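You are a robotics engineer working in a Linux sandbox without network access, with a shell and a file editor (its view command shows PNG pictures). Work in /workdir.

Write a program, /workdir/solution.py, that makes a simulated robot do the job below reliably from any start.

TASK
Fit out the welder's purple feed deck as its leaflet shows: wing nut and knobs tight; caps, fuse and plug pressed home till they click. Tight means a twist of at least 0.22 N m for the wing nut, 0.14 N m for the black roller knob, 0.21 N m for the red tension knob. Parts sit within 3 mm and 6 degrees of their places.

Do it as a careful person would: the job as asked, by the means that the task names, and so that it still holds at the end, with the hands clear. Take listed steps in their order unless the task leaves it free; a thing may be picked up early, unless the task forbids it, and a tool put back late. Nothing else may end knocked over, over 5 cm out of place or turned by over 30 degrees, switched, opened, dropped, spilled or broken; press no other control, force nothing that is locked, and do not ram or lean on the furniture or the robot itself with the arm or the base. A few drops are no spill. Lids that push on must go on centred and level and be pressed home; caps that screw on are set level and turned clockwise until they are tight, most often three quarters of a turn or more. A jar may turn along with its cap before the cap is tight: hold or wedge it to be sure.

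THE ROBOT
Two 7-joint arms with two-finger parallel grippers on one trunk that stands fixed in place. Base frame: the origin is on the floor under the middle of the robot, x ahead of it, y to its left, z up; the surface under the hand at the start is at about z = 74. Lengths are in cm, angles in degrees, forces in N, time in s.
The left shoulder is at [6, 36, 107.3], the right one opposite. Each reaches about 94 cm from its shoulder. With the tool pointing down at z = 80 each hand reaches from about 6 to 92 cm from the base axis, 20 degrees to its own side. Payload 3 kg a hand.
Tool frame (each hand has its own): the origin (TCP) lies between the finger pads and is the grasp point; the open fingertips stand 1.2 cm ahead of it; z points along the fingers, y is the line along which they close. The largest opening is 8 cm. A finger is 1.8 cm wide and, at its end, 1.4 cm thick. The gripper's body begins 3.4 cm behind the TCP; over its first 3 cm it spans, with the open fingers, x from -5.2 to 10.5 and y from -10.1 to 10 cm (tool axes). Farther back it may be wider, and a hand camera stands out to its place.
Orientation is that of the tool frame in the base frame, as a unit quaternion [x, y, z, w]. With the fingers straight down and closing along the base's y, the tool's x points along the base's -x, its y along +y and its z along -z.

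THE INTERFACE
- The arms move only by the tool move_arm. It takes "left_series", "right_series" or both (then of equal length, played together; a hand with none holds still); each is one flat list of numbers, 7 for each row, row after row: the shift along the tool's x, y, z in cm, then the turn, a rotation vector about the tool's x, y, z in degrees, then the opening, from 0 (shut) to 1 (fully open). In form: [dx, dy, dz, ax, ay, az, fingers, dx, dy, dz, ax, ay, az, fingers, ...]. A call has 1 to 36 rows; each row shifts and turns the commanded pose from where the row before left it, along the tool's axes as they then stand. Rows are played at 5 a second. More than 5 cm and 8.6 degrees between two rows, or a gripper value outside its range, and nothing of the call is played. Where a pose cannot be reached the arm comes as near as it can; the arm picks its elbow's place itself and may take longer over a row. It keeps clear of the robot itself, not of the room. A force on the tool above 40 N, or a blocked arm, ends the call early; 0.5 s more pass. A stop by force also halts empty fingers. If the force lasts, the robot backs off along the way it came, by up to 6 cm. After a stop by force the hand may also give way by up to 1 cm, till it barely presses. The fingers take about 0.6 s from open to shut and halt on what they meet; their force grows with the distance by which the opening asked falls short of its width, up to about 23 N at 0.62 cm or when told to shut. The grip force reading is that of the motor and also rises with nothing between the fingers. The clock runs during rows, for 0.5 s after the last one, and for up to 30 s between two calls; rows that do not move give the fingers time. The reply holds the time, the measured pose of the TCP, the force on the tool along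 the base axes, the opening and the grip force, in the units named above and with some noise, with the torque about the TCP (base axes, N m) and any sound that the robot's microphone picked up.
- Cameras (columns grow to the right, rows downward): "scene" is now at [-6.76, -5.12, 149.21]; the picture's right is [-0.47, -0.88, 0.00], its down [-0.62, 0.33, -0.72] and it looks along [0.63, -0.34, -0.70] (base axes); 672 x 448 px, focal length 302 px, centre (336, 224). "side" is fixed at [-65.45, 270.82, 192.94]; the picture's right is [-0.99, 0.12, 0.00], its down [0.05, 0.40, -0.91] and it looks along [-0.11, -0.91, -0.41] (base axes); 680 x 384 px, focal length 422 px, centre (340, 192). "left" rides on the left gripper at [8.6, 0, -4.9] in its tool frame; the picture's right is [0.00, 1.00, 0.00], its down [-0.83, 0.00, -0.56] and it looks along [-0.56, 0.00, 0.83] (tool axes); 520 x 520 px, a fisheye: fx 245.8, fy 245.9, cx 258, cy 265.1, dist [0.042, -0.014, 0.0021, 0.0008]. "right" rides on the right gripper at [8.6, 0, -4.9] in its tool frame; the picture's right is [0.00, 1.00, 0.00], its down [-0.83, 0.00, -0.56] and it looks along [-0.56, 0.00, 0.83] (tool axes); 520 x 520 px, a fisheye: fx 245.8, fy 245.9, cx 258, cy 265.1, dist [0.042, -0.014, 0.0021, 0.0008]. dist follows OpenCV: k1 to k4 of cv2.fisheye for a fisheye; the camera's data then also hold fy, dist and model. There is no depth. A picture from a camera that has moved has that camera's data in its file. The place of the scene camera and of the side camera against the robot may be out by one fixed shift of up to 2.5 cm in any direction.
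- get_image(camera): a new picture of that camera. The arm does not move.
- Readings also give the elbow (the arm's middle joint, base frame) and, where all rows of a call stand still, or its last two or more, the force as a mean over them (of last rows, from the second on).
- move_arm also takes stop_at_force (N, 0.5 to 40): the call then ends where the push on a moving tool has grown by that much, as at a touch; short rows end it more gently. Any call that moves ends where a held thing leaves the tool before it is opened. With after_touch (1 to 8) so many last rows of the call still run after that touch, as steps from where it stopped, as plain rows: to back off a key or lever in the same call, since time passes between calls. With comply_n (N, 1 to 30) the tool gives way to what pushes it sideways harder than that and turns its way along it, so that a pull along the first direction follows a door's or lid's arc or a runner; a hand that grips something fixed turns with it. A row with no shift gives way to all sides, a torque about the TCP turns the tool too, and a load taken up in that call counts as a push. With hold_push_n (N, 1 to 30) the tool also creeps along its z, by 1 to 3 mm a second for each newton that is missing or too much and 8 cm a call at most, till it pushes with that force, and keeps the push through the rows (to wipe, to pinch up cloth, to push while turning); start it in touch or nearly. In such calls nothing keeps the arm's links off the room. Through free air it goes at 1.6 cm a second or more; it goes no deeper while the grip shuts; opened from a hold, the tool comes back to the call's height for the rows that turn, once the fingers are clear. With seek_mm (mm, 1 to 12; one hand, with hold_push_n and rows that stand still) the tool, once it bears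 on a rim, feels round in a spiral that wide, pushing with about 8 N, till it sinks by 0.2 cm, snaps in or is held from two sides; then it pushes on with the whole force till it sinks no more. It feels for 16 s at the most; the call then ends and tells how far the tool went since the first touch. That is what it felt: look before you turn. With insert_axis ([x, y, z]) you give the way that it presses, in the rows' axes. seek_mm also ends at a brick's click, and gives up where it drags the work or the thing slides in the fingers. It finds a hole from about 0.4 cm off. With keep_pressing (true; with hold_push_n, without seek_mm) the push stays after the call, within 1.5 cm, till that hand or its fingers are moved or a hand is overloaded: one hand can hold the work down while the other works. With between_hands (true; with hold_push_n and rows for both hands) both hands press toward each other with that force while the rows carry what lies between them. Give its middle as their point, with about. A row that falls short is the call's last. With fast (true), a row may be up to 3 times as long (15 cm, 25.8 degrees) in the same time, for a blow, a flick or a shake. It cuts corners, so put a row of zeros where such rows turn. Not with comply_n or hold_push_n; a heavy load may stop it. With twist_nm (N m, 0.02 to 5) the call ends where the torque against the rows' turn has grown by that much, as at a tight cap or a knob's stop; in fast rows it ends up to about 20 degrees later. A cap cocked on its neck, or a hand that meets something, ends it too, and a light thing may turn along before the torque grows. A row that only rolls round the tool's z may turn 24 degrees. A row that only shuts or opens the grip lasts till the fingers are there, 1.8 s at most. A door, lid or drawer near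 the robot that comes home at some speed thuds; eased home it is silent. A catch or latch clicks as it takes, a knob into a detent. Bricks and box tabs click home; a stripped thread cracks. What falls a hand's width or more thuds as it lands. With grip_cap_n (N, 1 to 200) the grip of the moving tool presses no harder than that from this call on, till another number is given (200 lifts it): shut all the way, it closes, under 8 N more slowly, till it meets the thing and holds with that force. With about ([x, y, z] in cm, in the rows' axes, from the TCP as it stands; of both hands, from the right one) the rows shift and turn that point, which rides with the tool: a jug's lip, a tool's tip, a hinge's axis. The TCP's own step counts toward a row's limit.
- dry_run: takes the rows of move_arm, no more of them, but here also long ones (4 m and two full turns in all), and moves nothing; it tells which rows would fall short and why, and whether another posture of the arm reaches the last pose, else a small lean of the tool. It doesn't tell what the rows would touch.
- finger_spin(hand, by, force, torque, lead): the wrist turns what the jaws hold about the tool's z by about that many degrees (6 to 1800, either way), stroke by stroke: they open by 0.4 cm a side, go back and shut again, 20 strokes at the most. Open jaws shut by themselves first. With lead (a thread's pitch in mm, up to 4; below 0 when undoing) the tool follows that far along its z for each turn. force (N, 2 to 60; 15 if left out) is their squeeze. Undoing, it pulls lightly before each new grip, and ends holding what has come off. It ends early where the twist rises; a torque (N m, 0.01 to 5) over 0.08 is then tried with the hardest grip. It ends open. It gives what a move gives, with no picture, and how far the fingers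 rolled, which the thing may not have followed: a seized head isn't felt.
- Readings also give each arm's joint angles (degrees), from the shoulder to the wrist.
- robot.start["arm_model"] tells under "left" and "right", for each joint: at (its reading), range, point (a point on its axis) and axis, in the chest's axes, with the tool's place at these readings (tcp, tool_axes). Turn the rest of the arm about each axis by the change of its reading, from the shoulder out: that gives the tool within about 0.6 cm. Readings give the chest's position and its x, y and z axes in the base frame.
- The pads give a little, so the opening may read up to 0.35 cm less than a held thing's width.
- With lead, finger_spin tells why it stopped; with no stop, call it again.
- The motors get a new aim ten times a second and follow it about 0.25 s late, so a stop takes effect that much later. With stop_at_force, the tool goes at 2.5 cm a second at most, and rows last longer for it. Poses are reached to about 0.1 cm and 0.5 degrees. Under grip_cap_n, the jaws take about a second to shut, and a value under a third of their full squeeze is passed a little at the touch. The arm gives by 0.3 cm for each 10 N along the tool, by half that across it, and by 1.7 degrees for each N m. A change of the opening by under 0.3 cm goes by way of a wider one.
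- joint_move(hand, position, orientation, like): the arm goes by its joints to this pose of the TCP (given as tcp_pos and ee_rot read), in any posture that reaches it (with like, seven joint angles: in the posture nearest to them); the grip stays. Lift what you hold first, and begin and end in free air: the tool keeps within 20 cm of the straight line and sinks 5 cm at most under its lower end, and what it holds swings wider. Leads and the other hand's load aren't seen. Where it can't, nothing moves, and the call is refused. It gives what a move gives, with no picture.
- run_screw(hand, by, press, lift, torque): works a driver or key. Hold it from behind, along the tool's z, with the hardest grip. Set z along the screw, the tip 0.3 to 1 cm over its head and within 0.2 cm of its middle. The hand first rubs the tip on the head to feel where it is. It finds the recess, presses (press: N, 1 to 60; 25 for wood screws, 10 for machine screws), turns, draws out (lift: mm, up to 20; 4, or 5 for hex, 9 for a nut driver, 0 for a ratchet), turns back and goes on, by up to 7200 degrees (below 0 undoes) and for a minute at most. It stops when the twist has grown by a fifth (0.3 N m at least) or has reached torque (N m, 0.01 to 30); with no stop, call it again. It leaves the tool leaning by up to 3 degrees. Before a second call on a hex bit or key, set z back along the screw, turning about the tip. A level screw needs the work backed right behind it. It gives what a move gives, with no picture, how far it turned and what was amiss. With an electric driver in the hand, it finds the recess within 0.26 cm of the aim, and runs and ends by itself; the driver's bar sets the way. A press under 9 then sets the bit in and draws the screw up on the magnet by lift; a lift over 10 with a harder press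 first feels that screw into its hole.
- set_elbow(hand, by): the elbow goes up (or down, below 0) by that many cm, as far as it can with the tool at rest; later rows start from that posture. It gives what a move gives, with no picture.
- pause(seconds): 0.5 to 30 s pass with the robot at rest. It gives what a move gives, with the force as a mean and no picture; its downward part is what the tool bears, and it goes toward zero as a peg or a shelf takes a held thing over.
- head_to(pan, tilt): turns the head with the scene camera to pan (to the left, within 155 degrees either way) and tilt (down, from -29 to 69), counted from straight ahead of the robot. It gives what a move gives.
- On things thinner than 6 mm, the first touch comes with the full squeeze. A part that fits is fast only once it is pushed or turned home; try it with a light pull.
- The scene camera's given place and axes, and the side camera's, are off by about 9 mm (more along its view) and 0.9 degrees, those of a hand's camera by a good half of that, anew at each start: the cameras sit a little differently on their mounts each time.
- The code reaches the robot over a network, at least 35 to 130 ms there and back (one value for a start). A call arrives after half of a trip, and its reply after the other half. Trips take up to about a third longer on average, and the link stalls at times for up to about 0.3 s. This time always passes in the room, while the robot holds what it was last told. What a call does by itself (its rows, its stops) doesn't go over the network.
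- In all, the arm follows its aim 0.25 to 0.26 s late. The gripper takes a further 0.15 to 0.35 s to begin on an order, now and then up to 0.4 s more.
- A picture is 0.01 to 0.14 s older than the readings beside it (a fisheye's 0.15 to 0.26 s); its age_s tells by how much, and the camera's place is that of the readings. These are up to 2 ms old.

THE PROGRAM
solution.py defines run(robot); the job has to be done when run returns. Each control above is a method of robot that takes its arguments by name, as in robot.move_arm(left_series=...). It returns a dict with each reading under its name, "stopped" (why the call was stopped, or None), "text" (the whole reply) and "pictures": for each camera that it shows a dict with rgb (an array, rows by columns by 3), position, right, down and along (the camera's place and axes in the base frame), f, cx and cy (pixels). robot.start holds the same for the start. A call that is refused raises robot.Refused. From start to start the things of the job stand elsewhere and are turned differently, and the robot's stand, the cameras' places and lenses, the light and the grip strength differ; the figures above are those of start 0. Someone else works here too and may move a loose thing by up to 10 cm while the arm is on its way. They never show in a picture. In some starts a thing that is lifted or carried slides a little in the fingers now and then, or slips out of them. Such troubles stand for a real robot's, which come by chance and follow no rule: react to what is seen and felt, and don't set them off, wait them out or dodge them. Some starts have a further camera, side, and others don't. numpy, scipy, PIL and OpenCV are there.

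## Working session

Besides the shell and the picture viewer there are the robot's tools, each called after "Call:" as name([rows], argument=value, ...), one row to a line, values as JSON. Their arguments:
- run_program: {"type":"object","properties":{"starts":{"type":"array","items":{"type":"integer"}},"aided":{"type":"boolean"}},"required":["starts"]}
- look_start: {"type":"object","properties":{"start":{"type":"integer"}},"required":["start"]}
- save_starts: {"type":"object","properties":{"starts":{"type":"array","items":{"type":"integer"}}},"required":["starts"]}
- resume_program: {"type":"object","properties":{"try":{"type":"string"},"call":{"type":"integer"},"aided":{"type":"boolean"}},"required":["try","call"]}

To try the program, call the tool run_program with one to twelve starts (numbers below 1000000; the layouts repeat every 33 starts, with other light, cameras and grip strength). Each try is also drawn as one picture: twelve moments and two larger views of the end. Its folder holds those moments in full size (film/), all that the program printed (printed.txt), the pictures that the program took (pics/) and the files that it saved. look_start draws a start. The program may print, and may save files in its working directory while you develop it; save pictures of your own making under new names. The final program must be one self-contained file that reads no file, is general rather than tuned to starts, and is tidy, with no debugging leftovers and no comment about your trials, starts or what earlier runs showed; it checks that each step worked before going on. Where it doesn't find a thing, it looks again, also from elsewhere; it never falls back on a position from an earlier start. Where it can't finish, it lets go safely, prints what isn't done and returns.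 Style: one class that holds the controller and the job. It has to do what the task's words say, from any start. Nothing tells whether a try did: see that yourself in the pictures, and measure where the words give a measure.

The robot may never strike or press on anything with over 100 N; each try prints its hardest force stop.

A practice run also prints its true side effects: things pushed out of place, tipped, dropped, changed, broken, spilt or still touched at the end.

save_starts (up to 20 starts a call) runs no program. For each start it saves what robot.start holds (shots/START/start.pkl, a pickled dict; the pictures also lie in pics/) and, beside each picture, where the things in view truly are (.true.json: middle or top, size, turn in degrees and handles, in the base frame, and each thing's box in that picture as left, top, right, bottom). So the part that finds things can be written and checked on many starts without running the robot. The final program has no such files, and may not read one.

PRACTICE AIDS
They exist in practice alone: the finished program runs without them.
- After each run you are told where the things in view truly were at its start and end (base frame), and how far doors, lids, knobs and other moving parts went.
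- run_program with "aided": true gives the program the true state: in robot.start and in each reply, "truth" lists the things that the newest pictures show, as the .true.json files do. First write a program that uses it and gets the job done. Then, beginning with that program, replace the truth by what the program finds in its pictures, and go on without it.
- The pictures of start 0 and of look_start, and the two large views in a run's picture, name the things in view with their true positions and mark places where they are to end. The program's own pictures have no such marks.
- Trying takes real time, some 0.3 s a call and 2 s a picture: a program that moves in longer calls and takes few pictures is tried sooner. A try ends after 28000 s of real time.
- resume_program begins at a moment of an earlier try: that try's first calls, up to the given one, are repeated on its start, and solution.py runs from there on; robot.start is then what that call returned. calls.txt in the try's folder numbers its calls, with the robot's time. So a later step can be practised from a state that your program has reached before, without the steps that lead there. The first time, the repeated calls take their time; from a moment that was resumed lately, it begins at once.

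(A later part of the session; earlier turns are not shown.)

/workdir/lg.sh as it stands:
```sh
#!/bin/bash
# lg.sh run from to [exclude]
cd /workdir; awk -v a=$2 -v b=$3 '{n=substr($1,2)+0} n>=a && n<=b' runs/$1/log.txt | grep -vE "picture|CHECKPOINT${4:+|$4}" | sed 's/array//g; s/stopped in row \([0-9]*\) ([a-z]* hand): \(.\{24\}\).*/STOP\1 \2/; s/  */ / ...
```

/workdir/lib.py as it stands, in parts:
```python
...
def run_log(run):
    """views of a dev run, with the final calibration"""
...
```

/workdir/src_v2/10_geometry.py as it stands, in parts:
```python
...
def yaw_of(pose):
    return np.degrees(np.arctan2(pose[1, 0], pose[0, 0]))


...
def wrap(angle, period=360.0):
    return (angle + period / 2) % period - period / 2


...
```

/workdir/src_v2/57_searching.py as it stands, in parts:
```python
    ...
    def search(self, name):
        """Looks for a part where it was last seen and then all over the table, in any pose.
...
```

```bash
cd /workdir && cat src/45_finding.py src/57_searching.py
```

```text
# ---- Finding things: by the spots where the pictures differ from the plain surface that should be there. ----

CELL = 0.25
SURE, LIKELY = 0.7, 0.5


def make_chart(views, centre, length, width, floors, covers):
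    """Lays the pictures out on the table and on the floors (solid, pose) that stand on it."""
    points = ground_grid(centre, length, width, CELL)
    surfaces = np.zeros(points.shape[:2], int)
    for number, (piece, pose) in enumerate(floors, 1):
        normals, offsets = piece["planes"]
        on = (carry(inverse(pose), points) @ normals[:-2].T < offsets[:-2]).all(-1)
        points[on, 2], surfaces[on] = pose[2, 3] + piece["high"], number
    layers = []
    for view in views:
        colours, seen = unwarp(view, points + 0.04 * UP, covers)
        toward = view["camera"][:3, 3] - points
        seen &= toward[..., 2] > 0.4 * np.linalg.norm(toward, axis=-1)
        logs = log_colours(colours)
        layers.append({"view": view, "odd": oddness(logs, seen, surfaces), "hue": logs[..., 1:] - view["balance"][0]})
    return {"points": points, "corner": centre @ shift(-length / 2, -width / 2), "layers": layers}


def oddness(logs, seen, surfaces):
    """How unlike its surroundings on the same surface each spot is, from 0 to 1; NaN out of sight."""
    rest = np.zeros_like(logs)
    for surface in np.unique(surfaces[seen]):
        on = seen & (surfaces == surface)
        rest[on] = logs[on] - np.median(logs[on], 0)
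    rest[..., 0] -= (cv2.medianBlur(np.clip(128 + 100 * rest[..., 0], 0, 255).astype(np.uint8), 41) - np.float32(128)) / 100
    light = np.maximum(rest[..., 0] / 0.5, -rest[..., 0] / 1.3)
    odd = np.sqrt(light ** 2 + (rest[..., 1] ** 2 + rest[..., 2] ** 2) / (0.17 + 3.5 * np.exp(-logs[..., 0])) ** 2)
    return np.where(seen, np.clip(1.6 * odd - 0.6, 0, 1), np.nan).astype(np.float32)


def likeness(hues, hue):
    return np.exp(-0.5 * np.sum((hues - hue) ** 2, -1) / (0.08 + 0.18 * np.linalg.norm(hue)) ** 2)


def chart_slice(chart, height, hue=None):
    """For each picture, how odd (and of that hue) it is at that height over each spot of the chart."""
    slices = []
    for layer in chart["layers"]:
        x, y, z = carry(inverse(chart["corner"]), layer["view"]["camera"][:3, 3])
        scale = z / max(z - height, 1.0)
        image = layer["odd"] if hue is None else layer["odd"] * likeness(layer["hue"], hue).astype(np.float32)
        slices.append(cv2.warpAffine(image, np.array([[scale, 0, y / CELL * (1 - scale)], [0, scale, x / CELL * (1 - scale)]]),
                                     image.shape[::-1], flags=cv2.WARP_INVERSE_MAP, borderValue=np.nan))
    return np.array(slices)


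def footprint(solids, pose):
    """A filter that tells how much more of something there is under the thing than round it."""
    half = int(max(np.abs(carry(pose, piece["corners"])[:, :2]).max() for piece in solids) / CELL) + 5
    inside = np.zeros((2 * half + 1, 2 * half + 1), np.uint8)
    for piece in solids:
        corners = np.round(16 * (carry(pose, piece["corners"])[:, 1::-1] / CELL + half)).astype(np.int32)
        cv2.fillConvexPoly(inside, cv2.convexHull(corners), 1, shift=4)
    away = ndimage.distance_transform_edt(inside == 0)
    around = (away > 1.5) & (away < 4.5)
    return (inside / inside.sum() - 0.6 * around / around.sum()).astype(np.float32)


def likely_places(chart, spec, rest, everywhere=False):
    """The spots where the part may lie in that resting pose: how likely each is, and the poses that it may have there."""
    seen = np.nan_to_num(known_mean(chart_slice(chart, carry(rest, spec["middle"])[2], spec["hue"]), 0))
    period = spec["period"] if tilt_of(rest) % 179 < 1 else 360
    poses = [turn(z=yaw) @ rest for yaw in np.arange(0, period or 1, 10 if spec["radius"] > 4 else 15)]
    maps = np.array([cv2.filter2D(np.float32(seen), -1, footprint(spec["solids"], pose)) for pose in poses])
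    best, places = maps.max(0), []
    peaks = (best == ndimage.maximum_filter(best, 9)) & (best > 0.1)
    peaks[4::6, 4::6] |= everywhere
    for row, column in np.argwhere(peaks):
        place, scores = shift(*chart["points"][row, column]) @ turn(z=yaw_of(chart["corner"])), maps[:, row, column]
        least = -1 if everywhere else 0.7 * scores.max()
        places.append((max(scores.max(), 0.0), [place @ pose for pose, score in zip(poses, scores) if score > least]))
    return places


def grain(view):
    """The strength and direction of the picture's edges, as products of its slopes."""
    if "grain" not in view:
        dx, dy = (cv2.Sobel(np.sqrt(view["soft"]), -1, *order, scale=0.125) for order in ((1, 0), (0, 1)))
        view["grain"] = cv2.GaussianBlur(np.dstack([(dx * dx).sum(2), (dx * dy).sum(2), (dy * dy).sum(2)]), (0, 0), 0.5)
    return view["grain"]


def edge_scores(solids, pose, offsets, views, covers, power=1.0):
    """For each offset of the thing, how well its edges run along those of the pictures; 1 at best.
    A power under 1 also rewards their number."""
    total, count = np.zeros(len(offsets)), 10
    for view in views:
        _, pixels, along = drawn_edges(view, solids, pose, covers)
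        if len(pixels):
            middle = carry(pose, solids[0]["middle"])
            moves = np.subtract(*(project(view["lens"], view["camera"], point) for point in (middle + offsets, middle)))
            xx, xy, yy = np.moveaxis(sample(grain(view), pixels + moves[:, None]), -1, 0)
            lengthwise = xx * along[:, 0] ** 2 + 2 * xy * along[:, 0] * along[:, 1] + yy * along[:, 1] ** 2
            lengthwise, across = np.sqrt(np.abs([lengthwise, xx + yy - lengthwise]))
            total += ((across - lengthwise) / (across + lengthwise + 0.3)).sum(1)
            count += len(pixels)
    return total / count ** power


def inner_points(piece, pose):
    arms = piece["corners"] - piece["middle"]
    return carry(pose, piece["middle"] + arms * np.maximum(1 - 0.23 / arms.max(0), 0))


def hue_share(spec, pose, views, covers):
    """How much of the part's place in the pictures has its hue."""
    found = [np.zeros(1)]
    for view in views:
        colours, seen = unwarp(view, inner_points(spec["solids"][0], pose), covers)
        found.append(likeness(log_colours(colours[seen])[:, 1:] - view["balance"][0], spec["hue"]))
    return np.concatenate(found).mean()


def agreement(spec, pose, views, covers):
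    """Less than 1 if one of the pictures does not bear out that a thing has this pose, or if they show little of it."""
    points = np.vstack([inner_points(piece, pose) for piece in spec["solids"]])
    worst = min((edge_scores(spec["solids"], pose, np.zeros((1, 3)), [view], covers)[0] for view in views), default=0.0)
    shown = max((in_sight(view, points, covers).mean() for view in views), default=0.0)
    return np.prod(np.clip([0.3 + 4 * worst, shown / 0.7], 0, 1))


def nearest_views(views, point, covers, count=5):
    return sorted((view for view in views if in_sight(view, point[None], covers)[0]),
                  key=lambda view: np.linalg.norm(view["camera"][:3, 3] - point))[:count]


def locate(solids, poses, reach, views, covers):
    """The pose, within reach of one of those given, in which a resting thing fits the pictures best;
    and the share of its edges that match."""
    turns = len(poses) > 1
    for reach in (reach, 0.2):
        offsets = ground_grid(np.eye(4), 2 * reach, 2 * reach, min(0.2, reach / 2)).reshape(-1, 3)
        scores = np.array([edge_scores(solids, pose, offsets, views, covers, power=0.6) for pose in poses])
        index, place = np.unravel_index(scores.argmax(), scores.shape)
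        pose = shift(*offsets[place]) @ poses[index]
        middle = carry(pose, solids[0]["middle"])
        poses = [turn_at(middle, z=yaw) @ pose for yaw in ((-5, 0, 5) if turns else (0,))]
    return fit_edges(solids, pose, views, [0.3, 0.3, 0, 0, 0, 8 * turns], (4, 3, 2, 1.5), covers, axes=shift(*middle))


def locate_leaning(spec, pose, views, covers):
    """The same for a part that may lean on something, about where it would rest at the pose."""
    middle, floor = carry(pose, spec["middle"]), carry(pose, spec["corners"])[:, 2].min()
    offsets = np.array(list(itertools.product(np.arange(-0.9, 1, 0.3), np.arange(-0.9, 1, 0.3), (-0.6, -0.3, 0, 0.3, 0.6))))
    starts = []
    for tip in itertools.chain(circle(12)[::4], circle(26)[::2], circle(42)[::2]):
        start = turn_at(middle, *tip) @ pose
        start = shift(z=floor - carry(start, spec["corners"])[:, 2].min()) @ start
        scores = edge_scores(spec["solids"], start, offsets, views, covers)
        starts.append((scores.max(), shift(*offsets[scores.argmax()]) @ start))
    fits = [fit_edges(spec["solids"], start, views, [0.3, 0.3, 0.3, 8, 8, 8], (8, 5, 3, 2, 1.5), covers,
                      axes=shift(*carry(start, spec["middle"]))) for _, start in sorted(starts, key=lambda start: -start[0])[:3]]
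    return max(fits, key=lambda fit: fit[1])


def clutter(chart, known):
    """Yields blocks, in the frame of the chart's corner, round whatever stands on it apart from the known things
    (solids, pose). Small things are taken to be as tall as the parts, large ones as the deck."""
    odd = np.nan_to_num(known_mean(np.array([layer["odd"] for layer in chart["layers"]]), 0, least=2))
    under = np.zeros(odd.shape, np.uint8)
    for solids, pose in known:
        for piece in solids:
            corners = carry(inverse(chart["corner"]) @ pose, piece["corners"])[:, 1::-1]
            cv2.fillConvexPoly(under, cv2.convexHull(np.round(corners / CELL).astype(np.int32)), 1)
    free = ndimage.distance_transform_edt(under == 0) * CELL > 1.0
    labels, _ = ndimage.label(ndimage.binary_opening(ndimage.binary_closing(odd > 0.35, iterations=2) & free, iterations=2))
    for label in range(1, labels.max() + 1):
        cells = np.argwhere(labels == label)
        if len(cells) * CELL ** 2 > 30:
            tiles = cells // int(10 / CELL) @ [100, 1]
            pieces, height = [cells[tiles == tile] for tile in np.unique(tiles)], 6.0
        else:
            pieces, height = [cells[odd[tuple(cells.T)] > 0.75]], 3.6
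        for piece in pieces:
            if len(piece) > 12:
                (x, y), (length, width), angle = cv2.minAreaRect(np.float32(piece * CELL))
                yield solid(rectangle(length + CELL, width + CELL), 0, height, frame=shift(x, y) @ turn(z=angle), drawn="")

    # ---- Finding the parts ----

    def chart(self, views, centre, length, width):
        """A chart of the table round a point, with the level tops of the deck, the cradle and the fitted spool."""
        floors = [(DECK[index], self.on_deck()) for index in (0, 2, 3)]
        if "cradle" in self.things:
            floors += [(piece, self.things["cradle"]["pose"]) for piece in CRADLE[:2]]
        if "spool" in self.mounted:
            floors.append((PARTS["spool"]["solids"][3], self.on_deck() @ PARTS["spool"]["seat"]))
        centre = shift(*centre[:2], TABLE) @ turn(z=yaw_of(self.on_deck()))
        return make_chart(views, centre, length, width, floors, self.covers(centre[:3, 3], reach=length))

    def is_taken(self, spec, pose):
        """Whether a thing at this pose would be inside a known one, or off the table."""
        points = np.vstack([inner_points(spec["solids"][0], pose), carry(pose, [piece["middle"] for piece in spec["solids"]])])
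        return self.slack(np.c_[points, np.zeros(len(points))], ["cradle", *self.vague()]) < -0.25 \
            or (inverse(self.on_deck()) @ pose)[0, 3] < TABLE_FRONT

    def sightings(self, chart, spec, places, wary=False, leaning=False):
        """Yields, for each place on the chart, the pose that a thing has if it is there, with its merit and a rank."""
        for score, poses in sorted(places, key=lambda place: -place[0]):
            if all(self.is_taken(spec, pose) for pose in poses):
                continue
            middle = carry(poses[0], spec["middle"])
            covers = self.covers(middle)
            views = nearest_views([layer["view"] for layer in chart["layers"]], middle, covers)
            if leaning:
                pose, share = locate_leaning(spec, poses[0], views, covers)
            else:
                pose, share = locate(spec["solids"], poses, 1.6 if spec["radius"] > 4 else 0.8, views, covers)
            merit = share * min(1.0, hue_share(spec, pose, views, covers) / 0.55) * min(1.0, len(views) / 2)
            merit *= (not self.is_taken(spec, pose)) * (agreement(spec, pose, views, covers) if wary else 1.0)
            edges = sum(len(drawn_edges(view, spec["solids"], pose, covers)[0]) for view in views)
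            self.note("   sight", (inverse(self.on_deck()) @ pose)[:3, 3], round(tilt_of(pose)), share, merit, score, edges, level=1)  #dev
            yield {"pose": pose, "merit": merit, "score": score, "rank": merit + 0.25 * score + 0.2 * np.log(edges + 1)}

    def sight(self, chart, spec, rests, count=16):
        """The pose on the chart that a thing most likely has, and its merit."""
        best = None, 0.0
        places = [place for rest in rests for place in likely_places(chart, spec, rest)]
        for sighting in itertools.islice(self.sightings(chart, spec, places), count):
            if sighting["merit"] > best[1]:
                best = sighting["pose"], sighting["merit"]
            if best[1] > SURE:
                break
        return best

    def note_part(self, name, pose):
        """Notes where a part rests. Of the spool's two faces, the one toward the robot is to go up."""
        if name == "spool" and pose[0, 2] > 0.1:
            pose = pose @ shift(z=PARTS[name]["height"]) @ turn(y=180)
        self.add_thing(name, PARTS[name]["solids"], pose)

    def find_cradle(self, views):
        """Places the cradle in which the spool stands."""
        middle = carry(self.things["spool"]["pose"], PARTS["spool"]["middle"])
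        axis, covers = self.things["spool"]["pose"][:3, 2], self.covers(middle)
        poses = [shift(*middle[:2], TABLE) @ turn(z=np.degrees(np.arctan2(axis[1], axis[0])) + side + yaw) @ shift(-2.9, 0.4)
                 for side in (0, 180) for yaw in (-3, 0, 3)]
        pose, share = locate(CRADLE, poses, 1.4, nearest_views(views, middle + 5.5 * UP, covers, 8), covers)
        self.note("cradle", (inverse(self.on_deck()) @ pose)[:3, 3], yaw_of(pose) - yaw_of(self.on_deck()), share)  #dev
        if share > 0.4:
            self.add_thing("cradle", CRADLE, pose)

    def find_parts(self, views):
        """Places the parts that the pictures show, the plainest first, and notes all else as clutter."""
        chart = self.chart(views, self.on_deck(2, 5)[:3, 3], 80, 94)
        missing = sorted(PARTS, key=lambda name: (name != "spool", -PARTS[name]["radius"] - 9 * np.linalg.norm(PARTS[name]["hue"])))
        for least in (SURE, LIKELY):
            for name in list(missing):
                rest = resting_poses(PARTS[name])[name == "spool"]
                heights = [CRADLE[0]["high"]] if name == "spool" else [0.0, CRADLE[1]["high"]][:1 + ("washer" in name)]
                pose, merit = self.sight(chart, PARTS[name], [shift(z=height) @ rest for height in heights])
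                self.note("FOUND", name, merit, pose is not None and self.true_miss(name, pose))  #dev
                if merit > least or merit > LIKELY and np.linalg.norm(PARTS[name]["hue"]) > 0.3:
                    self.note_part(name, pose)
                    missing.remove(name)
                    if name == "spool":
                        self.find_cradle(views)
                elif pose is not None:
                    self.last_seen[name] = carry(pose, PARTS[name]["middle"])
        pose, merit = self.sight(chart, HOLDER, [np.eye(4)], count=4)
        self.note("holder", merit, pose is not None and (inverse(self.on_deck()) @ pose)[:3, 3])  #dev
        if merit > LIKELY:
            self.add_thing("holder", HOLDER["solids"], pose)
        del self.things["unseen"]
        chart = self.chart(views, self.on_deck(2, 5)[:3, 3], 80, 94)
        known = [(thing["solids"], thing["pose"]) for name, thing in self.things.items() if name != "table"]
        for number, block in enumerate(clutter(chart, known)):
            self.add_thing(f"clutter {number}", [block], chart["corner"])

    def look_round(self, point, distance, count):
        """Pictures of a point from several sides."""
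        views = []
        for hand in sorted(HANDS, key=lambda hand: hand == ("left" if (inverse(self.on_deck()) @ [*point, 1])[1] < 20 else "right")):
            while len(views) < count:
                view = self.look_at(hand, point, distance, steep=65 if views else 85, unlike=views)
                if view is None:
                    break
                views.append(view)
        return views

    def search(self, name):
        """Looks for a part where it was last seen and then all over the table, in any pose.
        If it is nowhere to be made out for sure, the best guess has to do."""
        self.checkpoint("lost " + name + str(self.robot.count))  #dev
        last, guess = self.last_seen.get(name, self.on_deck(-12)[:3, 3]), (None, 0.35)
        steps = [(self.search_round, last, 0), (self.search_post, (self.on_deck() @ PARTS[name]["seat"])[:3, 3], -2),
                 (self.search_plates, self.on_deck(-1.5, -7.5, 6)[:3, 3], 18),
                 *((self.search_round, self.on_deck(x, y)[:3, 3], 0) for x in (-22, 0, 18) for y in (-28, -8, 10, 28))]
        for step, spot, _ in sorted(steps, key=lambda step: np.hypot(*(step[1] - last)[:2]) + step[2]):
            guess = max(guess, step(name, spot), key=lambda sighting: sighting[1])
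            self.laid.pop(name, None)
            if guess[1] > LIKELY:
                break
        if guess[0] is None:
            raise Failure(f"the {name} is not to be found")
        self.note_part(name, guess[0])

    def best_sighting(self, name, views, place, size, everywhere=False):
        """The most likely pose of a part that lies anyhow within a square round the place; and its merit."""
        spec, rests = PARTS[name], resting_poses(PARTS[name])
        if name == "spool":
            rests.append(shift(z=CRADLE[0]["high"]) @ rests[1])
        chart, laid = self.chart(views, place, size, size), self.laid.get(name, np.zeros(3))
        places = [(score, [pose for pose in poses if pose[:3, 2] @ laid > -0.3])
                  for rest in rests for score, poses in likely_places(chart, spec, rest, everywhere)]
        found = list(itertools.islice(self.sightings(chart, spec, places, wary=True), None if everywhere else 20))
        best = max(found, key=lambda sighting: sighting["rank"], default={"pose": None, "merit": 0.0})
        if best["merit"] < 0.62:
            plainest = sorted(found, key=lambda sighting: -sighting["merit"] - sighting["score"])[:3]
            least = max(0.35 + 0.25 * (size < 20), best["merit"] + 0.12)
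            for sighting in self.sightings(chart, spec, [(0, [seen["pose"]]) for seen in plainest], wary=True, leaning=True):
                if sighting["merit"] > max(least, best["merit"]):
                    best = sighting
        return best["pose"], best["merit"]

    def search_round(self, name, spot, first=(19, 44, False)):
        """Looks for a part within a hand's length of a spot, and more closely at what may be it.
        Returns its pose and that pose's merit."""
        spec = PARTS[name]
        place = self.chart([], spot, 0, 0)["points"][0, 0] + UP
        for distance, size, everywhere in (first, (13, 14, False), (13, 14, False)):
            views = self.look_round(place, distance + spec["radius"], 2 + (size < 20))
            pose, merit = self.best_sighting(name, views, place, size, everywhere) if views else (None, 0.0)
            self.note("SEARCH", name, place - self.on_deck()[:3, 3], distance, merit, pose is not None and (round(tilt_of(pose)), self.true_miss(name, pose)), self.true(name))  #dev
            if merit < 0.25:
                break
            near, plain = np.linalg.norm(carry(pose, spec["middle"]) - place) < 3, tilt_of(pose) < 10 and merit > SURE
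            if near and (size < 20 or plain) or everywhere and merit > LIKELY:
                return pose, merit
            place = carry(pose, spec["middle"])
        return None, 0.0

    def search_plates(self, name, spot):
        """The same for the deck's black plates, against which a dark part shows by its edges alone."""
        return self.search_round(name, spot, first=(14, 14, True))

    def search_post(self, name, spot):
        """The same for the part's own post or socket."""
        spec, seat = PARTS[name], self.on_deck() @ PARTS[name]["seat"]
        views = self.look_round(spot + spec["height"] * UP, 13 + spec["radius"], 3)
        height, merit = self.height_on_post(name, seat, views)
        self.note("POST", name, height, merit, self.true(name))  #dev
        return shift(z=height) @ seat, merit * (merit > LIKELY)

    def above_seat(self, name):
        """How far above its seat a part is known to sit; infinite if it is not on its post."""
        seat = self.on_deck() @ PARTS[name]["seat"]
        off = carry(self.things[name]["pose"], PARTS[name]["middle"]) - carry(seat, PARTS[name]["middle"])
        return off[2] if np.hypot(*off[:2]) < 0.3 and off[2] > -0.2 else np.inf

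    def height_on_post(self, name, seat, views):
        """How far above its seat the pictures show a part, and how well it fits there."""
        spec, covers = PARTS[name], self.covers(seat[:3, 3], but=(name,))
        yaws = np.arange(0, spec["period"] or 1, 10) if spec["fixing"] == "screw" else [0]
        options = [(shift(z=height) @ seat @ turn(z=yaw)) for height in np.arange(0, spec["travel"] + 0.5, 0.1) for yaw in yaws]
        pose = max(options, key=lambda pose: edge_scores(spec["solids"], pose, np.zeros((1, 3)), views, covers)[0])
        pose, share = fit_edges(spec["solids"], pose, views, [0.04, 0.04, 0.04, 0, 0, 3], (3, 2, 1.5), covers)
        return pose[2, 3] - seat[2, 3], share * min(1.0, hue_share(spec, pose, views, covers) / 0.55)
```

```bash
cd /workdir && python3 - <<'E'
import re,glob,numpy as np
n=0
for f in sorted(glob.glob('data/0*/log.txt')):
    for l in open(f):
        if ' hold ' in l and 'true-held' in l:
            n+=1
            m=re.search(r'hold (.*) moved \[(.*?)\] \[(.*?)\] share (\S+) true-held \(array\(\[(.*?)\]\), (\d+)\)',l)
            if not m: continue
            mv=np.array(m[2].split(),float); t=np.array(m[5].split(','),float)
            if np.linalg.norm(t)>.22 or np.linalg.norm(mv)>.2 or float(m[4])<.42:
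                print(f.split('/')[1],l.split()[0],m[1],mv,np.array(m[3].split(),float).round(0),m[4],t,m[6])
print(n)
E
grep -h DROP data/0*/log.txt | grep -v TEST | wc -l; grep "slipped" data/0*/log.txt | cut -c1-120
```

```text
027_start15 [655] outlet guide [ 0.01 -0.   -0.  ] [-0.  0. -0.] 0.31 [ 0.06 -0.02 -0.08] 0
027_start15 [1027] yellow cap [ 0.    0.   -0.16] [0. 0. 0.] 0.38 [-0.03  0.04  0.09] 0
027_start16 [197] wing nut [-0.01 -0.01  0.02] [ 0. -0. -1.] 0.49 [-0.23 -0.13  0.05] 1
027_start16 [431] inlet guide [-0.01  0.01 -0.03] [-0. -0. -1.] 0.24 [0.04 0.06 0.06] 0
027_start16 [508] idler bearing [-0.01  0.   -0.02] [-0. -0. -0.] 0.10 [-0.04 -0.01  0.02] 0
027_start16 [563] green cap [-0.02 -0.   -0.04] [ 0. -0. -0.] 0.22 [0.01 0.01 0.06] 0
027_start16 [593] yellow cap [-0.   -0.   -0.01] [ 0. -0. -0.] 0.15 [-0.02  0.01  0.07] 1
027_start17 [110] spool [0.17 0.03 0.13] [ 0.  0. -0.] 0.61 [-0.23 -0.1   0.04] 0
027_start17 [184] collar [ 0.01  0.01 -0.  ] [-0. -0. -0.] 0.70 [-0.21 -0.06  0.04] 0
027_start17 [326] drive roller [-0.02  0.02 -0.04] [-0. -0. -0.] 0.32 [-0.02  0.04  0.02] 0
027_start17 [360] black knob [ 0.01 -0.   -0.03] [0. 0. 0.] 0.41 [ 0.   -0.03  0.  ] 0
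027_start17 [564] green cap [0. 0. 0.] [-0.  0.  0.] 0.00 [ 0.04 -0.06  0.07] 0
027_start17 [599] yellow cap [-0.02  0.01 -0.04] [-0. -0. -0.] 0.38 [-0.    0.01  0.1 ] 0
027_start17 [603] yellow cap [ 0.    0.   -0.07] [-0.  0.  0.] 0.35 [-0.03 -0.04  0.01] 0
027_start19 [114] spool [0.13 0.03 0.13] [-0.  0. -0.] 0.58 [-0.17 -0.15  0.01] 0
027_start5 [592] yellow cap [ 0.01 -0.01  0.01] [-0. -0. -0.] 0.36 [-0.07  0.01  0.07] 0
027_start5 [596] yellow cap [ 0.   -0.   -0.15] [0. 0. 0.] 0.32 [-0.03  0.02  0.03] 1
029_start20 [755] plug [-0.09 -0.01  0.15] [0. 0. 0.] 0.40 [-0.    0.05  0.05] 0
029_start21 [103] spool [-0.02 -0.14  0.06] [ 0. -0. -0.] 0.79 [-0.24 -0.02 -0.06] 90
029_start21 [107] spool [0.21 0.05 0.12] [-0.  0. -0.] 0.64 [-0.22 -0.09 -0.06] 0
029_start21 [552] idler bearing [0.02 0.   0.01] [-0.  1.  0.] 0.71 [-0.04 -0.04 -0.26] 1
029_start21 [640] yellow cap [ 0.    0.   -0.24] [-0.  0. -0.] 0.64 [ 0.07 -0.02  0.09] 0
029_start22 [143] spool [ 0.16 -0.03  0.12] [0. 0. 0.] 0.57 [-0.24 -0.21 -0.02] 0
029_start22 [516] outlet guide [-0.02 -0.01 -0.09] [ 0. -0.  0.] 0.32 [ 0.01 -0.07  0.01] 0
029_start23 [78] brake washer [0.04 0.05 0.07] [-0.  0.  0.] 0.28 [ 0.04  0.03 -0.08] 0
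029_start23 [476] outlet guide [-0.01  0.01 -0.11] [-0. -0.  0.] 0.31 [-0.05  0.06  0.  ] 1
029_start24 [400] drive roller [0. 0. 0.] [0. 0. 0.] 0.00 [-0.04  0.03  0.  ] 0
029_start24 [718] pressure arm [ 0.03 -0.    0.12] [0. 1. 0.] 0.68 [-0.22  0.03 -0.04] 3
029_start24 [811] yellow cap [ 0.01 -0.    0.01] [-0. -0.  0.] 0.36 [-0.02  0.01  0.07] 0
029_start24 [1018] plug [-0.01 -0.01  0.06] [ 0. -0. -0.] 0.34 [ 0.01 -0.1   0.01] 0
029_start25 [246] wing nut [-0.    0.01 -0.05] [-0. -0. -0.] 0.27 [-0.01  0.02  0.04] 0
029_start25 [598] green cap [-0.    0.   -0.06] [ 0. -0. -0.] 0.39 [ 0.08 -0.02  0.01] 0
029_start25 [633] yellow cap [ 0.02 -0.01  0.03] [-0. -0. -0.] 0.31 [ 0.06 -0.05  0.06] 0
029_start25 [816] plug [0.   0.02 0.47] [-0.  0. -0.] 0.66 [ 0.01 -0.02 -0.4 ] 1
031_start0 [100] brake washer [-0.01  0.05 -0.01] [-0. -0.  0.] 0.40 [-0.02  0.   -0.01] 0
031_start0 [599] green cap [ 0. -0.  0.] [-0.  0.  0.] 0.00 [ 0.02 -0.13  0.05] 0
031_start0 [633] yellow cap [-0.01  0.   -0.02] [ 0. -0.  0.] 0.20 [-0.02 -0.01  0.06] 0
031_start0 [888] fuse [ 0.16  0.   -0.07] [-0.  0. -0.] 0.36 [0.05 0.02 0.07] 163
031_start0 [989] fuse [-0.04 -0.   -0.05] [ 0.  0. -0.] 0.39 [ 0.06 -0.03  0.07] 178
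031_start1 [89] brake washer [-0.    0.04  0.  ] [-0. -0.  0.] 0.39 [ 0.03 -0.03 -0.01] 0
031_start1 [290] black knob [ 0.04 -0.01  0.03] [-0.  0.  0.] 0.32 [ 0.13  0.01 -0.03] 0
031_start1 [316] black knob [0.02 0.03 0.03] [-0.  0.  0.] 0.35 [0.13 0.12 0.01] 0
031_start1 [668] green cap [-0.19  0.    0.15] [-0.  0. -0.] 0.74 [-0.01  0.05 -0.1 ] 108
031_start1 [937] green cap [-0.02  0.    0.02] [0. 0. 0.] 0.71 [ 0.04 -0.   -0.25] 170
031_start1 [1032] green cap [-0.04 -0.02 -0.07] [ 0. -0. -0.] 0.37 [0.05 0.04 0.14] 87
031_start1 [1040] green cap [ 0.15 -0.   -0.12] [-0. -0.  0.] 0.38 [-0.1   0.13 -0.07] 169
031_start1 [1378] fuse [ 0.02 -0.    0.02] [-0.  0.  0.] 0.73 [-0.22 -0.03  0.03] 0
031_start1 [1450] plug [ 0.03 -0.06  0.03] [ 0. -0. -0.] 0.36 [ 0.01 -0.09  0.02] 90
031_start1 [1456] plug [0.19 0.   0.13] [ 0.  0. -0.] 0.43 [ 0.75  0.04 -0.09] 4
031_start1 [1522] plug [ 0.68  0.   -0.41] [ 0. -0. -0.] 0.20 [0.12 0.06 0.31] 0
031_start26 [82] brake washer [0.04 0.01 0.07] [-0.  0. -0.] 0.31 [ 0.16 -0.02  0.  ] 0
031_start26 [627] outlet guide [-0.04 -0.01  0.04] [ 0. -1. -0.] 0.36 [ 0.03 -0.07  0.09] 0
031_start27 [657] inlet guide [-0.23 -0.    0.19] [-0.  0. -0.] 0.50 [0.02 0.08 0.21] 8
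031_start27 [1488] plug [-0.07  0.    0.01] [0. 0. 0.] 0.39 [ 0.15 -0.25  0.03] 2
031_start28 [153] spool [ 0.12 -0.05  0.18] [-0.  0.  0.] 0.58 [-0.13 -0.22 -0.02] 1
031_start28 [413] drive roller [-0.01 -0.   -0.01] [-0. -0.  0.] 0.26 [-0.02 -0.07  0.  ] 0
031_start28 [435] drive roller [-0.03  0.03 -0.06] [-0. -0.  0.] 0.28 [-0.05  0.04  0.02] 0
031_start28 [874] yellow cap [0. 0. 0.] [-0.  0. -0.] 0.23 [0.02 0.02 0.06] 0
031_start30 [87] brake washer [0.02 0.06 0.04] [-0.  0.  0.] 0.40 [-0.04  0.02 -0.09] 0
031_start30 [91] brake washer [-0.   -0.    0.01] [ 0. -0.  0.] 0.31 [-0.05 -0.02 -0.1 ] 1
031_start30 [765] inlet guide [-0.7   0.    0.56] [-0. -1. -0.] 0.33 [-0.02 -0.03 -0.01] 12
031_start30 [806] inlet guide [-0.03  0.03 -0.04] [-0.  0.  0.] 0.68 [-0.11  0.21  0.06] 90
031_start30 [810] inlet guide [-0.27 -0.    0.21] [-0. -0. -0.] 0.47 [-0.05 -0.    0.22] 8
031_start30 [850] inlet guide [-0.43 -0.    0.2 ] [-0. -1. -0.] 0.67 [-0.07  0.05 -0.09] 1
031_start31 [138] spool [-0.16 -0.13 -0.03] [ 0. -0. -0.] 0.58 [ 0.17  0.09 -0.  ] 0
031_start31 [566] drive roller [0. 0. 0.] [-0.  0. -0.] 0.00 [-0.05  0.07  0.01] 0
031_start31 [924] outlet guide [-0.01 -0.01 -0.31] [ 0. -0.  0.] 0.63 [0.04 0.09 0.14] 0
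031_start31 [1120] pressure arm [ 0.   -0.01 -0.02] [0. 0. 0.] 0.21 [ 0.01 -0.04  0.11] 1
031_start31 [1630] pressure arm [-0.    0.   -0.12] [ 0. -0. -0.] 0.16 [-0.08 -0.12  0.04] 2
031_start31 [1644] fuse [-0.05 -0.01  0.02] [ 0. -0. -0.] 0.06 [ 0.36 -0.86  0.25] 4
031_start31 [1650] fuse [-0.07  0.   -0.2 ] [-0.  0.  0.] 0.29 [ 0.94 -0.01  0.26] 3
031_start32 [672] outlet guide [-0.26  0.05  0.11] [-0.  0. -0.] 0.82 [ 0.04  0.25 -0.02] 72
031_start32 [676] outlet guide [-0.05 -0.    0.04] [ 0. -0.  0.] 0.70 [-0.14 -0.05  0.46] 0
031_start32 [716] outlet guide [-0.01 -0.    0.06] [-0. -0. -0.] 0.32 [-0.01  0.07 -0.54] 6
031_start32 [853] green cap [-0.01  0.   -0.02] [-0. -0.  0.] 0.31 [ 0.03 -0.01  0.07] 0
031_start32 [857] green cap [-0.04 -0.   -0.21] [-0.  0. -0.] 0.52 [0.02 0.05 0.08] 0
031_start32 [1248] fuse [ 0.53  0.   -0.3 ] [-0.  0. -0.] 0.50 [-0.18  0.13 -0.02] 178
031_start32 [1281] fuse [-0.02  0.05 -0.04] [ 0. -0. -0.] 0.65 [-0.17  0.15  0.07] 180
031_start32 [1313] fuse [-0.19  0.    0.15] [ 0.  0. -0.] 0.80 [0.02 0.06 0.24] 98
031_start32 [1355] fuse [ 0.19 -0.   -0.09] [ 0.  0. -0.] 0.64 [ 0.01 -0.03  0.02] 0
032_start10 [414] inlet guide [-0.   -0.    0.01] [ 0. -0. -0.] 0.29 [ 0.04 -0.25 -0.03] 0
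032_start10 [469] pressure arm [ 0.01 -0.03 -0.05] [-0. -0.  0.] 0.36 [-0.05  0.04  0.08] 0
032_start10 [513] green cap [-0.01 -0.01 -0.02] [ 0. -0. -0.] 0.16 [ 0.   -0.01  0.05] 0
032_start10 [604] red knob [ 0.01  0.01 -0.06] [-0.  0.  0.] 0.41 [ 0.05 -0.07 -0.  ] 1
032_start10 [702] fuse [-0.02 -0.    0.14] [ 0. -0. -0.] 0.41 [-0.11 -0.03 -0.1 ] 0
032_start10 [730] plug [0.35 0.01 0.2 ] [0. 0. 0.] 0.30 [ 0.78 -0.38  0.01] 1
032_start10 [735] plug [-0.11  0.    0.2 ] [0. 0. 0.] 0.31 [-0.96  0.02  0.09] 1
032_start11 [349] black knob [-0.02  0.02 -0.03] [-0.  0.  0.] 0.39 [0.01 0.05 0.01] 0
032_start11 [474] inlet guide [-0.01 -0.   -0.01] [ 0. -0.  0.] 0.31 [0.03 0.06 0.04] 0
032_start11 [502] outlet guide [-0.02  0.   -0.17] [-0. -0. -0.] 0.30 [ 0.07 -0.03 -0.  ] 0
032_start11 [616] green cap [-0.  0. -0.] [-0. -0. -0.] 0.38 [ 0.09 -0.04  0.05] 0
032_start11 [646] yellow cap [0.   0.01 0.  ] [-0. -0.  0.] 0.26 [0.1  0.03 0.07] 0
032_start11 [650] yellow cap [-0.    0.   -0.24] [-0. -0. -0.] 0.78 [ 0.07 -0.04  0.08] 0
032_start12 [85] brake washer [-0.01  0.03  0.  ] [-0. -0.  0.] 0.26 [-0.04  0.03 -0.  ] 0
032_start12 [206] wing nut [ 0.   -0.01 -0.03] [0. 0. 0.] 0.33 [0.01 0.03 0.11] 0
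032_start12 [572] green cap [ 0.01 -0.    0.01] [-0. -0.  0.] 0.28 [-0.02 -0.06  0.07] 0
032_start12 [721] fuse [-0.02 -0.01 -0.09] [ 0. -0.  0.] 0.29 [ 0.01 -0.02  0.03] 0
032_start2 [121] spool [-0.12  0.09  0.09] [-0. -0.  0.] 0.55 [ 0.24 -0.02  0.04] 0
032_start2 [476] inlet guide [-0.    0.01 -0.02] [-0. -0.  0.] 0.33 [-0.04 -0.02  0.  ] 0
032_start2 [566] outlet guide [ 0.06  0.   -0.04] [ 0. -0.  0.] 0.21 [-0.11 -0.02  0.01] 3
032_start2 [602] outlet guide [0.   0.01 0.14] [-0.  0. -0.] 0.32 [ 0.01  0.1  -0.14] 2
032_start2 [878] fuse [-0.01  0.02  0.17] [-0. -0.  0.] 0.61 [-0.01 -0.03 -0.29] 0
032_start3 [109] spool [-0.01  0.08  0.11] [ 0. -0. -0.] 0.74 [ 0.15  0.04 -0.19] 90
032_start3 [472] inlet guide [-0.03  0.01  0.07] [-0. -1.  0.] 0.29 [-0.03 -0.   -0.05] 0
032_start3 [540] outlet guide [-0.03  0.01 -0.01] [-0. -1. -0.] 0.25 [-0.01  0.02  0.11] 0
032_start3 [655] yellow cap [ 0.    0.   -0.19] [-0.  0. -0.] 0.40 [0.07 0.04 0.04] 0
032_start4 [85] brake washer [-0.    0.02 -0.01] [-0. -0.  0.] 0.41 [-0.05 -0.09  0.  ] 0
032_start4 [454] inlet guide [ 0.01 -0.   -0.1 ] [ 0.  0. -0.] 0.15 [ 0.04  0.05 -0.02] 0
032_start4 [485] outlet guide [-0.02  0.01  0.08] [-0. -0. -0.] 0.39 [ 0.    0.04 -0.07] 0
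032_start4 [506] pressure arm [-0.24  0.    0.09] [0. 0. 0.] 0.48 [ 0.15 -0.22  0.07] 0
032_start4 [591] green cap [-0.01  0.01 -0.01] [ 0. -0. -0.] 0.38 [ 0.11 -0.03  0.09] 0
032_start4 [595] green cap [-0.    0.   -0.07] [-0. -0.  0.] 0.35 [ 0.15 -0.05  0.02] 0
032_start4 [621] yellow cap [0.01 0.   0.01] [ 0. -0.  0.] 0.23 [0.03 0.06 0.06] 0
032_start6 [228] wing nut [0.19 0.07 0.03] [-0. -0. -0.] 0.32 [-0.06  0.03 -0.19] 5
032_start6 [232] wing nut [-0.    0.    0.25] [ 0. -0.  0.] 0.31 [-0.08  0.07 -0.31] 7
032_start6 [495] inlet guide [-0.02  0.01 -0.01] [-0. -0. -0.] 0.37 [0.01 0.1  0.01] 0
032_start7 [244] wing nut [ 0.    0.   -0.03] [-0.  0. -0.] 0.24 [-0.07  0.1  -0.03] 0
032_start7 [461] inlet guide [-0.01  0.    0.03] [-0. -0. -0.] 0.36 [ 0.01  0.09 -0.03] 1
032_start7 [540] outlet guide [-0.01  0.01 -0.04] [-0. -0. -0.] 0.22 [0.   0.05 0.  ] 0
032_start7 [878] red knob [-0.02  0.01  0.22] [-0. -0.  0.] 0.59 [ 0.13  0.05 -0.3 ] 2
032_start8 [106] spool [-0.11 -0.01  0.08] [ 0. -0.  0.] 0.28 [-0.07 -2.01 -0.1 ] 1
032_start8 [288] wing nut [ 0.    0.01 -0.02] [0. 0. 0.] 0.31 [-0.02  0.05  0.06] 1
032_start8 [759] outlet guide [-0.01  0.01  0.03] [-0. -0.  0.] 0.28 [-0.01  0.07 -0.02] 0
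032_start8 [1032] plug [-0.   -0.01 -0.  ] [ 0. -0.  0.] 0.26 [-0.02  0.05  0.03] 0
032_start9 [80] brake washer [ 0.   -0.03 -0.02] [ 0. -0. -0.] 0.40 [0.04 0.   0.01] 0
032_start9 [601] yellow cap [-0.01 -0.01 -0.03] [ 0. -0.  0.] 0.36 [ 0.02 -0.02  0.06] 1
1073
13
data/027_start17/log.txt:[311] 531.7 TROUBLE the drive roller slipped out of the fingers
data/029_start20/log.txt:[196] 358.7 TROUBLE the wing nut slipped out of the fingers
data/029_start20/log.txt:[447] 775.6 TROUBLE the outlet guide slipped out of the fingers
data/029_start20/log.txt:[495] 846.0 TROUBLE the pressure arm slipped out of the fingers
data/029_start21/log.txt:[189] 348.8 TROUBLE the wing nut slipped out of the fingers
data/029_start21/log.txt:[472] 805.7 TROUBLE the outlet guide slipped out of the fingers
data/031_start26/log.txt:[379] 664.0 TROUBLE the drive roller slipped out of the fingers
data/031_start30/log.txt:[113] 215.1 TROUBLE the spool slipped out of the fingers
data/031_start30/log.txt:[901] 1495.6 TROUBLE the outlet guide slipped out of the fingers
data/031_start30/log.txt:[962] 1579.5 TROUBLE the pressure arm slipped out of the fingers
data/031_start32/log.txt:[640] 1122.9 TROUBLE the outlet guide slipped out of the fingers
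data/032_start2/log.txt:[506] 820.2 TROUBLE the outlet guide slipped out of the fingers
data/032_start8/log.txt:[110] 227.4 TROUBLE the spool slipped out of the fingers
```

```bash
cd /workdir && ./lg.sh 032_start8 361 388 | cut -c1-160; cat off.py lib.py fake.py | head -150
```

```text
[361] 638.3 DONE wing nut 0.01 0.86 (([0.03, -0.01, 0.03]), 0)
[361] 638.3 TAKE drive roller right lean 0 yaw 1.66 opening 4.20 turns False
[365] 644.4 refit drive roller [-15.36 -15.98 0.01] moved 0.03 yaw 46.03 share 0.85 miss (([0.05, -0.01, 0.01]), 0)
[368] 650.8 shut [0.04 -0. -0.] | at [-15.32 -15.92 1.37] yaw 1.15 F [-0.08 -0.04 0.] T [0.03 0.01 0.] w 2.92 26.30
[370] 651.6 hold drive roller moved [-0.01 -0.01 -0.01] [0. -0. 0.] share 0.66 true-held (([0.05, -0.06, -0.]), 0)
[372] 656.3 seating 0.00 45.10
[374] 657.1 hold drive roller moved [-0. 0. 0.11] [-0. -0.19 0.] share 0.62 true-held (([0.05, 0.04, -0.03]), 0)
[374] 657.1 deck seen off [-0.04 -0.01] 0.06 0.81
[376] 659.2 over [0.03 -0.01 1.41] | at [-1.16 -7.45 8.87] yaw 45.39 F [0.5 0. -0.2] T [0. 0.01 0.03] w 2.93 26.10
[377] 661.3 down True height 0.88 of 1.05 | at [-1.16 -7.48 8.34] yaw 45.54 F [1.3 -0.6 -3.6] T [0.01 0. 0.05] w 2.92 26.30 STOP8 the force on the tool ch
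[378] 664.1 SEEK height 0.86 [-0.01 -0. 0.86] | at [-1.16 -7.48 8.32] yaw 45.65 F [0.64 -0.58 1.68] T [-0.03 0.01 0.06] w 2.93 25.70 STOP5 it sank and bears aga
[386] 670.3 over [0.01 -0.13 1.34] | at [-1.05 -7.47 8.8] yaw 45.03 F [0.3 -0.1 -1.] T [0.01 -0.01 0.] w 2.92 25.70
[387] 672.0 down True height 1.09 of 1.05 | at [-1.08 -7.49 8.55] yaw 45.03 F [0.1 -0.2 0.7] T [0. 0.01 -0.02] w 2.92 26.10 STOP6 the force on the tool ch
import sys,pickle,time,numpy as np
sys.path.insert(0,'/workdir')
import solution as S
from solution import *
np.set_printoptions(precision=2,suppress=True,linewidth=200)
def load(path):
    j=S.FeedDeckFitter.__new__(S.FeedDeckFitter)
    n,keep,j.state,truth=pickle.load(open(path,'rb')); j.__dict__.update(keep); j.note=lambda *a,**k:None; j.truth=truth
    for t in j.things.values():
        for p in t["solids"]: p["middle"] = p["corners"].mean(0); p["size"] = np.linalg.norm(p["corners"] - p["middle"], axis=1).max() + .2
    return j
import glob
def prep(run,upto):
    j=load(glob.glob(f'/workdir/runs/{run}/ck_surveyed.pkl')[0])
    for h in HANDS:
        q=next(j.postures(h,tool_pose(PARKING[h][0]))); j.resting[h]=np.vstack([arm_points(j.chain[h],q),placed(tool_pose(PARKING[h][0]),HAND_BALLS)])
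    j.add_thing('jig',[solid(rectangle(14,60,-3.5,67.5),0,6,drawn=''),solid(rectangle(20,60,12,66.3),0,2.2,drawn='')],j.on_deck())
    w=j.things['wall']; j.add_thing('wall',w['solids'],w['pose']@shift(.1))
    for n,spec in PARTS.items():
        if n==upto: break
        j.add_thing(n,spec['solids'],j.on_deck()@spec['seat'])
    return j
def why(j,name,k=4):
    R=[]
    for g in j.grasp_options(name,GRASP_RANGES[1])+j.grasp_options(name,GRASP_RANGES[2]):
        tool=g['tool']; op=g['span']+.6
        way=[shift(z=h)@tool for h in (0,1,2.5,HOVER)]
        s=min(j.hand_slack(shift(z=.15)@p,op,(name,)) for p in way)
        R.append((s,g,way,op))
    R.sort(key=lambda r:-r[0]); c=0; nr=0
    print(name,(j.things[name]['pose'][:2,3]-j.on_deck()[:2,3]),round(yaw_of(j.things[name]['pose'])),'deck',j.on_deck()[:2,3],len(R),'free',sum(r[0]>=.15 for r in R))
    for s,g,way,op in R:
        reach=[h for h in HANDS if j.in_reach(h,g['tool']) and j.in_reach(h,way[3])]
        if not reach:
            nr+=1
            if nr>2: continue
        per={t:min(j.hand_slack(shift(z=.15)@p,op,[o for o in j.things if o!=t]) for p in way) for t in j.things}
        print('  %.2f'%s,'lean',g['lean'],'yaw',round(split_turn(g['tool'])[1]),'turns',g['turns'],reach,{t:round(v,2) for t,v in per.items() if v<.3}); c+=bool(reach)
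        if c>=k: break
"""offline: all module-level code of the solution plus helpers"""
import json,glob,pickle,time,sys,os
for f in sorted(glob.glob('/workdir/src/[1-4]*.py')):
    if '49_' not in f: exec(compile(open(f).read(),f,'exec'))
np.set_printoptions(precision=3,suppress=True,linewidth=200)
CAM=np.eye(4); CAM[:3,3]=8.6,0,-4.9
def loadv(path,x=np.zeros(6),opening=8.,tool=None):
    global CAM
    c=json.load(open(path.replace('.png','.json'))); c['rgb']=cv2.imread(path)[:,:,::-1].copy()
    v=make_view(c,np.eye(4),opening,x)
    v=make_view(c,v['nominal']@inverse(CAM) if tool is None else tool,opening,x); v['path']=path
    return v
def start_of(s): return pickle.load(open(f'/workdir/shots/{s}/start.pkl','rb'))
def _cam():
    st=start_of(1); p=shift(*st['right_tcp_pos']); p[:3,:3]=Rotation.from_quat(st['right_ee_rot']).as_matrix()
    return inverse(p)@make_view(st['pictures']['right'],p,8,np.zeros(6))['nominal']
CAM=_cam()
def truth_of(s): return {t['name']:t for t in json.load(open(f'/workdir/shots/{s%33}/pics/000_scene.true.json'))['things']}
def overlay(v,items,centre,half,S,col=(0,255,255),rot=True,covers=(),r=12):
    c=project(v['lens'],v['camera'],np.array(centre,float)); n=int(2*half*S)
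    M=np.array([[S,0,n/2-S*c[0]],[0,S,n/2-S*c[1]]]); 
    if rot: M=np.array([[-S,0,n/2+S*c[0]],[0,-S,n/2+S*c[1]]])
    im=cv2.warpAffine(v['rgb'],M,(n,n),flags=cv2.INTER_CUBIC)
    for sol,pose in items:
        e=visible_edges(sol,pose,v['camera'][:3,3]); P=carry(pose,e[:,:3])
        if len(P)==0: continue
        P=P[in_sight(v,P,covers)]
        uv=project(v['lens'],v['camera'],P)@M[:,:2].T+M[:,2]
        for p in uv: cv2.circle(im,(int(p[0]*16),int(p[1]*16)),r,col,-1,cv2.LINE_AA,4)
    return im
def save(p,im): 
    im=np.clip(im,0,255).astype(np.uint8); cv2.imwrite(p,im[:,:,::-1] if im.ndim==3 else im)
def tile(ims,cols):
    ims=list(ims)
    while len(ims)%cols: ims.append(ims[0]*0)
    return np.vstack([np.hstack(ims[i:i+cols]) for i in range(0,len(ims),cols)])
def label(im,t):
    im=np.ascontiguousarray(im); cv2.putText(im,str(t),(4,14),0,.45,(255,255,0),1,cv2.LINE_AA); return im
def run_log(run):
    """views of a dev run, with the final calibration"""
    d=(glob.glob(f'/workdir/data/{run}')+glob.glob(f'/workdir/runs/{run}'))[0]; L=pickle.load(open(d+'/log.pkl','rb')); V=[]
    files={h:sorted(glob.glob(f'{d}/pics/*_{h}.png')) for h in HANDS}; pos={f:np.array(json.load(open(f[:-3]+'json'))['position']) for h in HANDS for f in files[h]}
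    for s in L['shots']:
        f=next((f for f in files[s['hand']] if np.linalg.norm(pos[f]-s['nominal'][:3,3])<.02),None)
        if f is None: continue
        files[s['hand']]=files[s['hand']][files[s['hand']].index(f)+1:]
        v=loadv(f,L['mount'][s['hand']],s['opening'],s['tool']); v['camera']=shift(*L.get('offset',{}).get(s['hand'],np.zeros(3)))@v['camera']; v.update(things=s.get('things'),truth=s.get('truth'),hand=s['hand'],balance=L['balance'][s['hand']],time=s['time'],held=s['held'],opening=s['opening']); V.append(v)
    return V,L
exec(open('/workdir/exp/dev.py').read().split("\n\n\n",1)[1].split("class Spy")[0])
def survey_of(run):
    V,L=run_log(run); S=list(itertools.takewhile(lambda v:v['held'] is None and 'spool' not in v['things'],V))
    truth={NAMES[k]:t for k,t in truth_of(int(run.split('start')[1])).items() if k in NAMES}
    return S,S[-1]['things']['deck'],[(LEAFLET,p) for n,p in L['things'].items() if 'leaflet' in n],truth,V
"""kinematic stand-in for the robot, for trying the planner offline"""
from off import *
class Refused(Exception): pass
class Fake:
    Refused=Refused; count=0
    def __init__(s,j): s.j=j; s.st=dict(j.state); s.rows=0; s.jm=0; s.short=0
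    def put(s,h,q,pose):
        s.st=dict(s.st); s.st[h+'_joint angles']=q; s.st[h+'_tcp_pos']=pose[:3,3]-s.j.offset[h]; s.st[h+'_ee_rot']=Rotation.from_matrix(pose[:3,:3]).as_quat(); s.st['stopped']=None; s.st['text']=''
        return s.st
    def move_arm(s,**a):
        h='left' if 'left_series' in a else 'right'; R=np.reshape(a[h+'_series'],(-1,7)); p=s.j.aim[h]; q=s.j.joints(h)
        for r in R:
            p=p@nudge(r[:6]); n=solve_joints(s.j.chain[h],q,p); s.rows+=1
            if n is None: s.short+=1
            else: q=n
        s.put(h,q,p); s.st[h+'_width']=R[-1,6]*8; return s.st
    def joint_move(s,hand,position,orientation,like):
        p=shift(*position+s.j.offset[hand]); p[:3,:3]=Rotation.from_quat(orientation).as_matrix(); s.jm+=1+100*(gap(p,s.j.aim[hand])[0]>2); return s.put(hand,np.array(like),p)
def faked(path):
    j=load(path); j.robot=Fake(j); j.bumps=0; j.tell=lambda *a:None; j.checkpoint=lambda *a:None
    j.look=lambda h:dict(camera=j.pose(h)@shift(*CAMERA),hand=h)
    return j
```

```bash
cd /workdir && cat t46.py t45.py | head -50; python3 - <<'E'
from lib import *
V,L=run_log('032_start8')
for i,v in enumerate(V):
    if v['held'] and v['held']['name']=='drive roller':
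        t=v['truth']['drive roller']; p=v['tool']@v['held']['seat']
        print(i,v['time'],t['yaw'],t['tilt'],round(yaw_of(p),1),wrap(t['yaw']-yaw_of(p),90), 'deck',yaw_of(v['things']['deck']), [ (k,x['yaw']) for k,x in v['truth'].items() if 'deck' in k])
E
```

```text
from lib import *
BACK={v:k for k,v in NAMES.items()}
name=sys.argv[1]; spec=PARTS[name]; ims=[]
for arg in sys.argv[2:]:
    run,a,b=arg.split(':'); V,L=run_log(run)
    for v in [v for v in V if float(a)<=v['time']<=float(b)][:3]:
        t=v['truth'][BACK[name]]; p=true_pose(t)
        p,sh=fit_edges(spec['solids'],p,[v],[.1,.1,0,0,0,1],(3,2,1.5))
        col,seen=unwarp(v,inner_points(spec['solids'][0],p)); hues=log_colours(col)[:,1:]-v['balance'][0]
        print(run,v['time'],f'share {sh:.2f} hue {hue_share(spec,p,[v],()):.2f}',np.median(col,0),np.median(hues,0),v['balance'][0])
        d=np.linalg.norm(v['camera'][:3,3]-p[:3,3])
        for it in ([],[(spec['solids'],p)]): ims.append(label(cv2.resize(overlay(v,it,carry(p,spec['middle']),int(700/d),6),(230,230)),run[9:]+f' {sh:.2f}'))
save('v/a.png',tile(ims,6))
from lib import *
V,L=run_log(sys.argv[1]); a,b=map(float,sys.argv[2:4]); ims=[]
for v in V:
    if a<=v['time']<=b:
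        print(v['time'],v['hand'],{k:(np.array(t['centre'])-v['things']['deck'][:3,3],t['yaw'],t['tilt']) for k,t in v['truth'].items() if any(w in k for w in sys.argv[4:])})
        ims.append(label(v['rgb'][::-1,::-1].copy(),v['time']))
save('v/a.png',tile(ims[:6],3))
60 651.6 -44.0 0 46.1 -0.14593467395948778 deck 0.10357012742212107 [('feed deck', -90.0)]
61 657.1 -6.0 0 89.8 -5.772365339571195 deck 0.10357012742212107 [('feed deck', -90.0)]
62 814.2 -54.0 2 45.1 -9.113695008380517 deck 0.10357012742212107 [('feed deck', -90.0)]
66 859.0 -54.0 0 35.4 0.6133377053335778 deck 0.10357012742212107 [('feed deck', -90.0)]
67 865.8 -90.0 0 -0.0 0.017827353317372285 deck 0.10357012742212107 [('feed deck', -90.0)]
```

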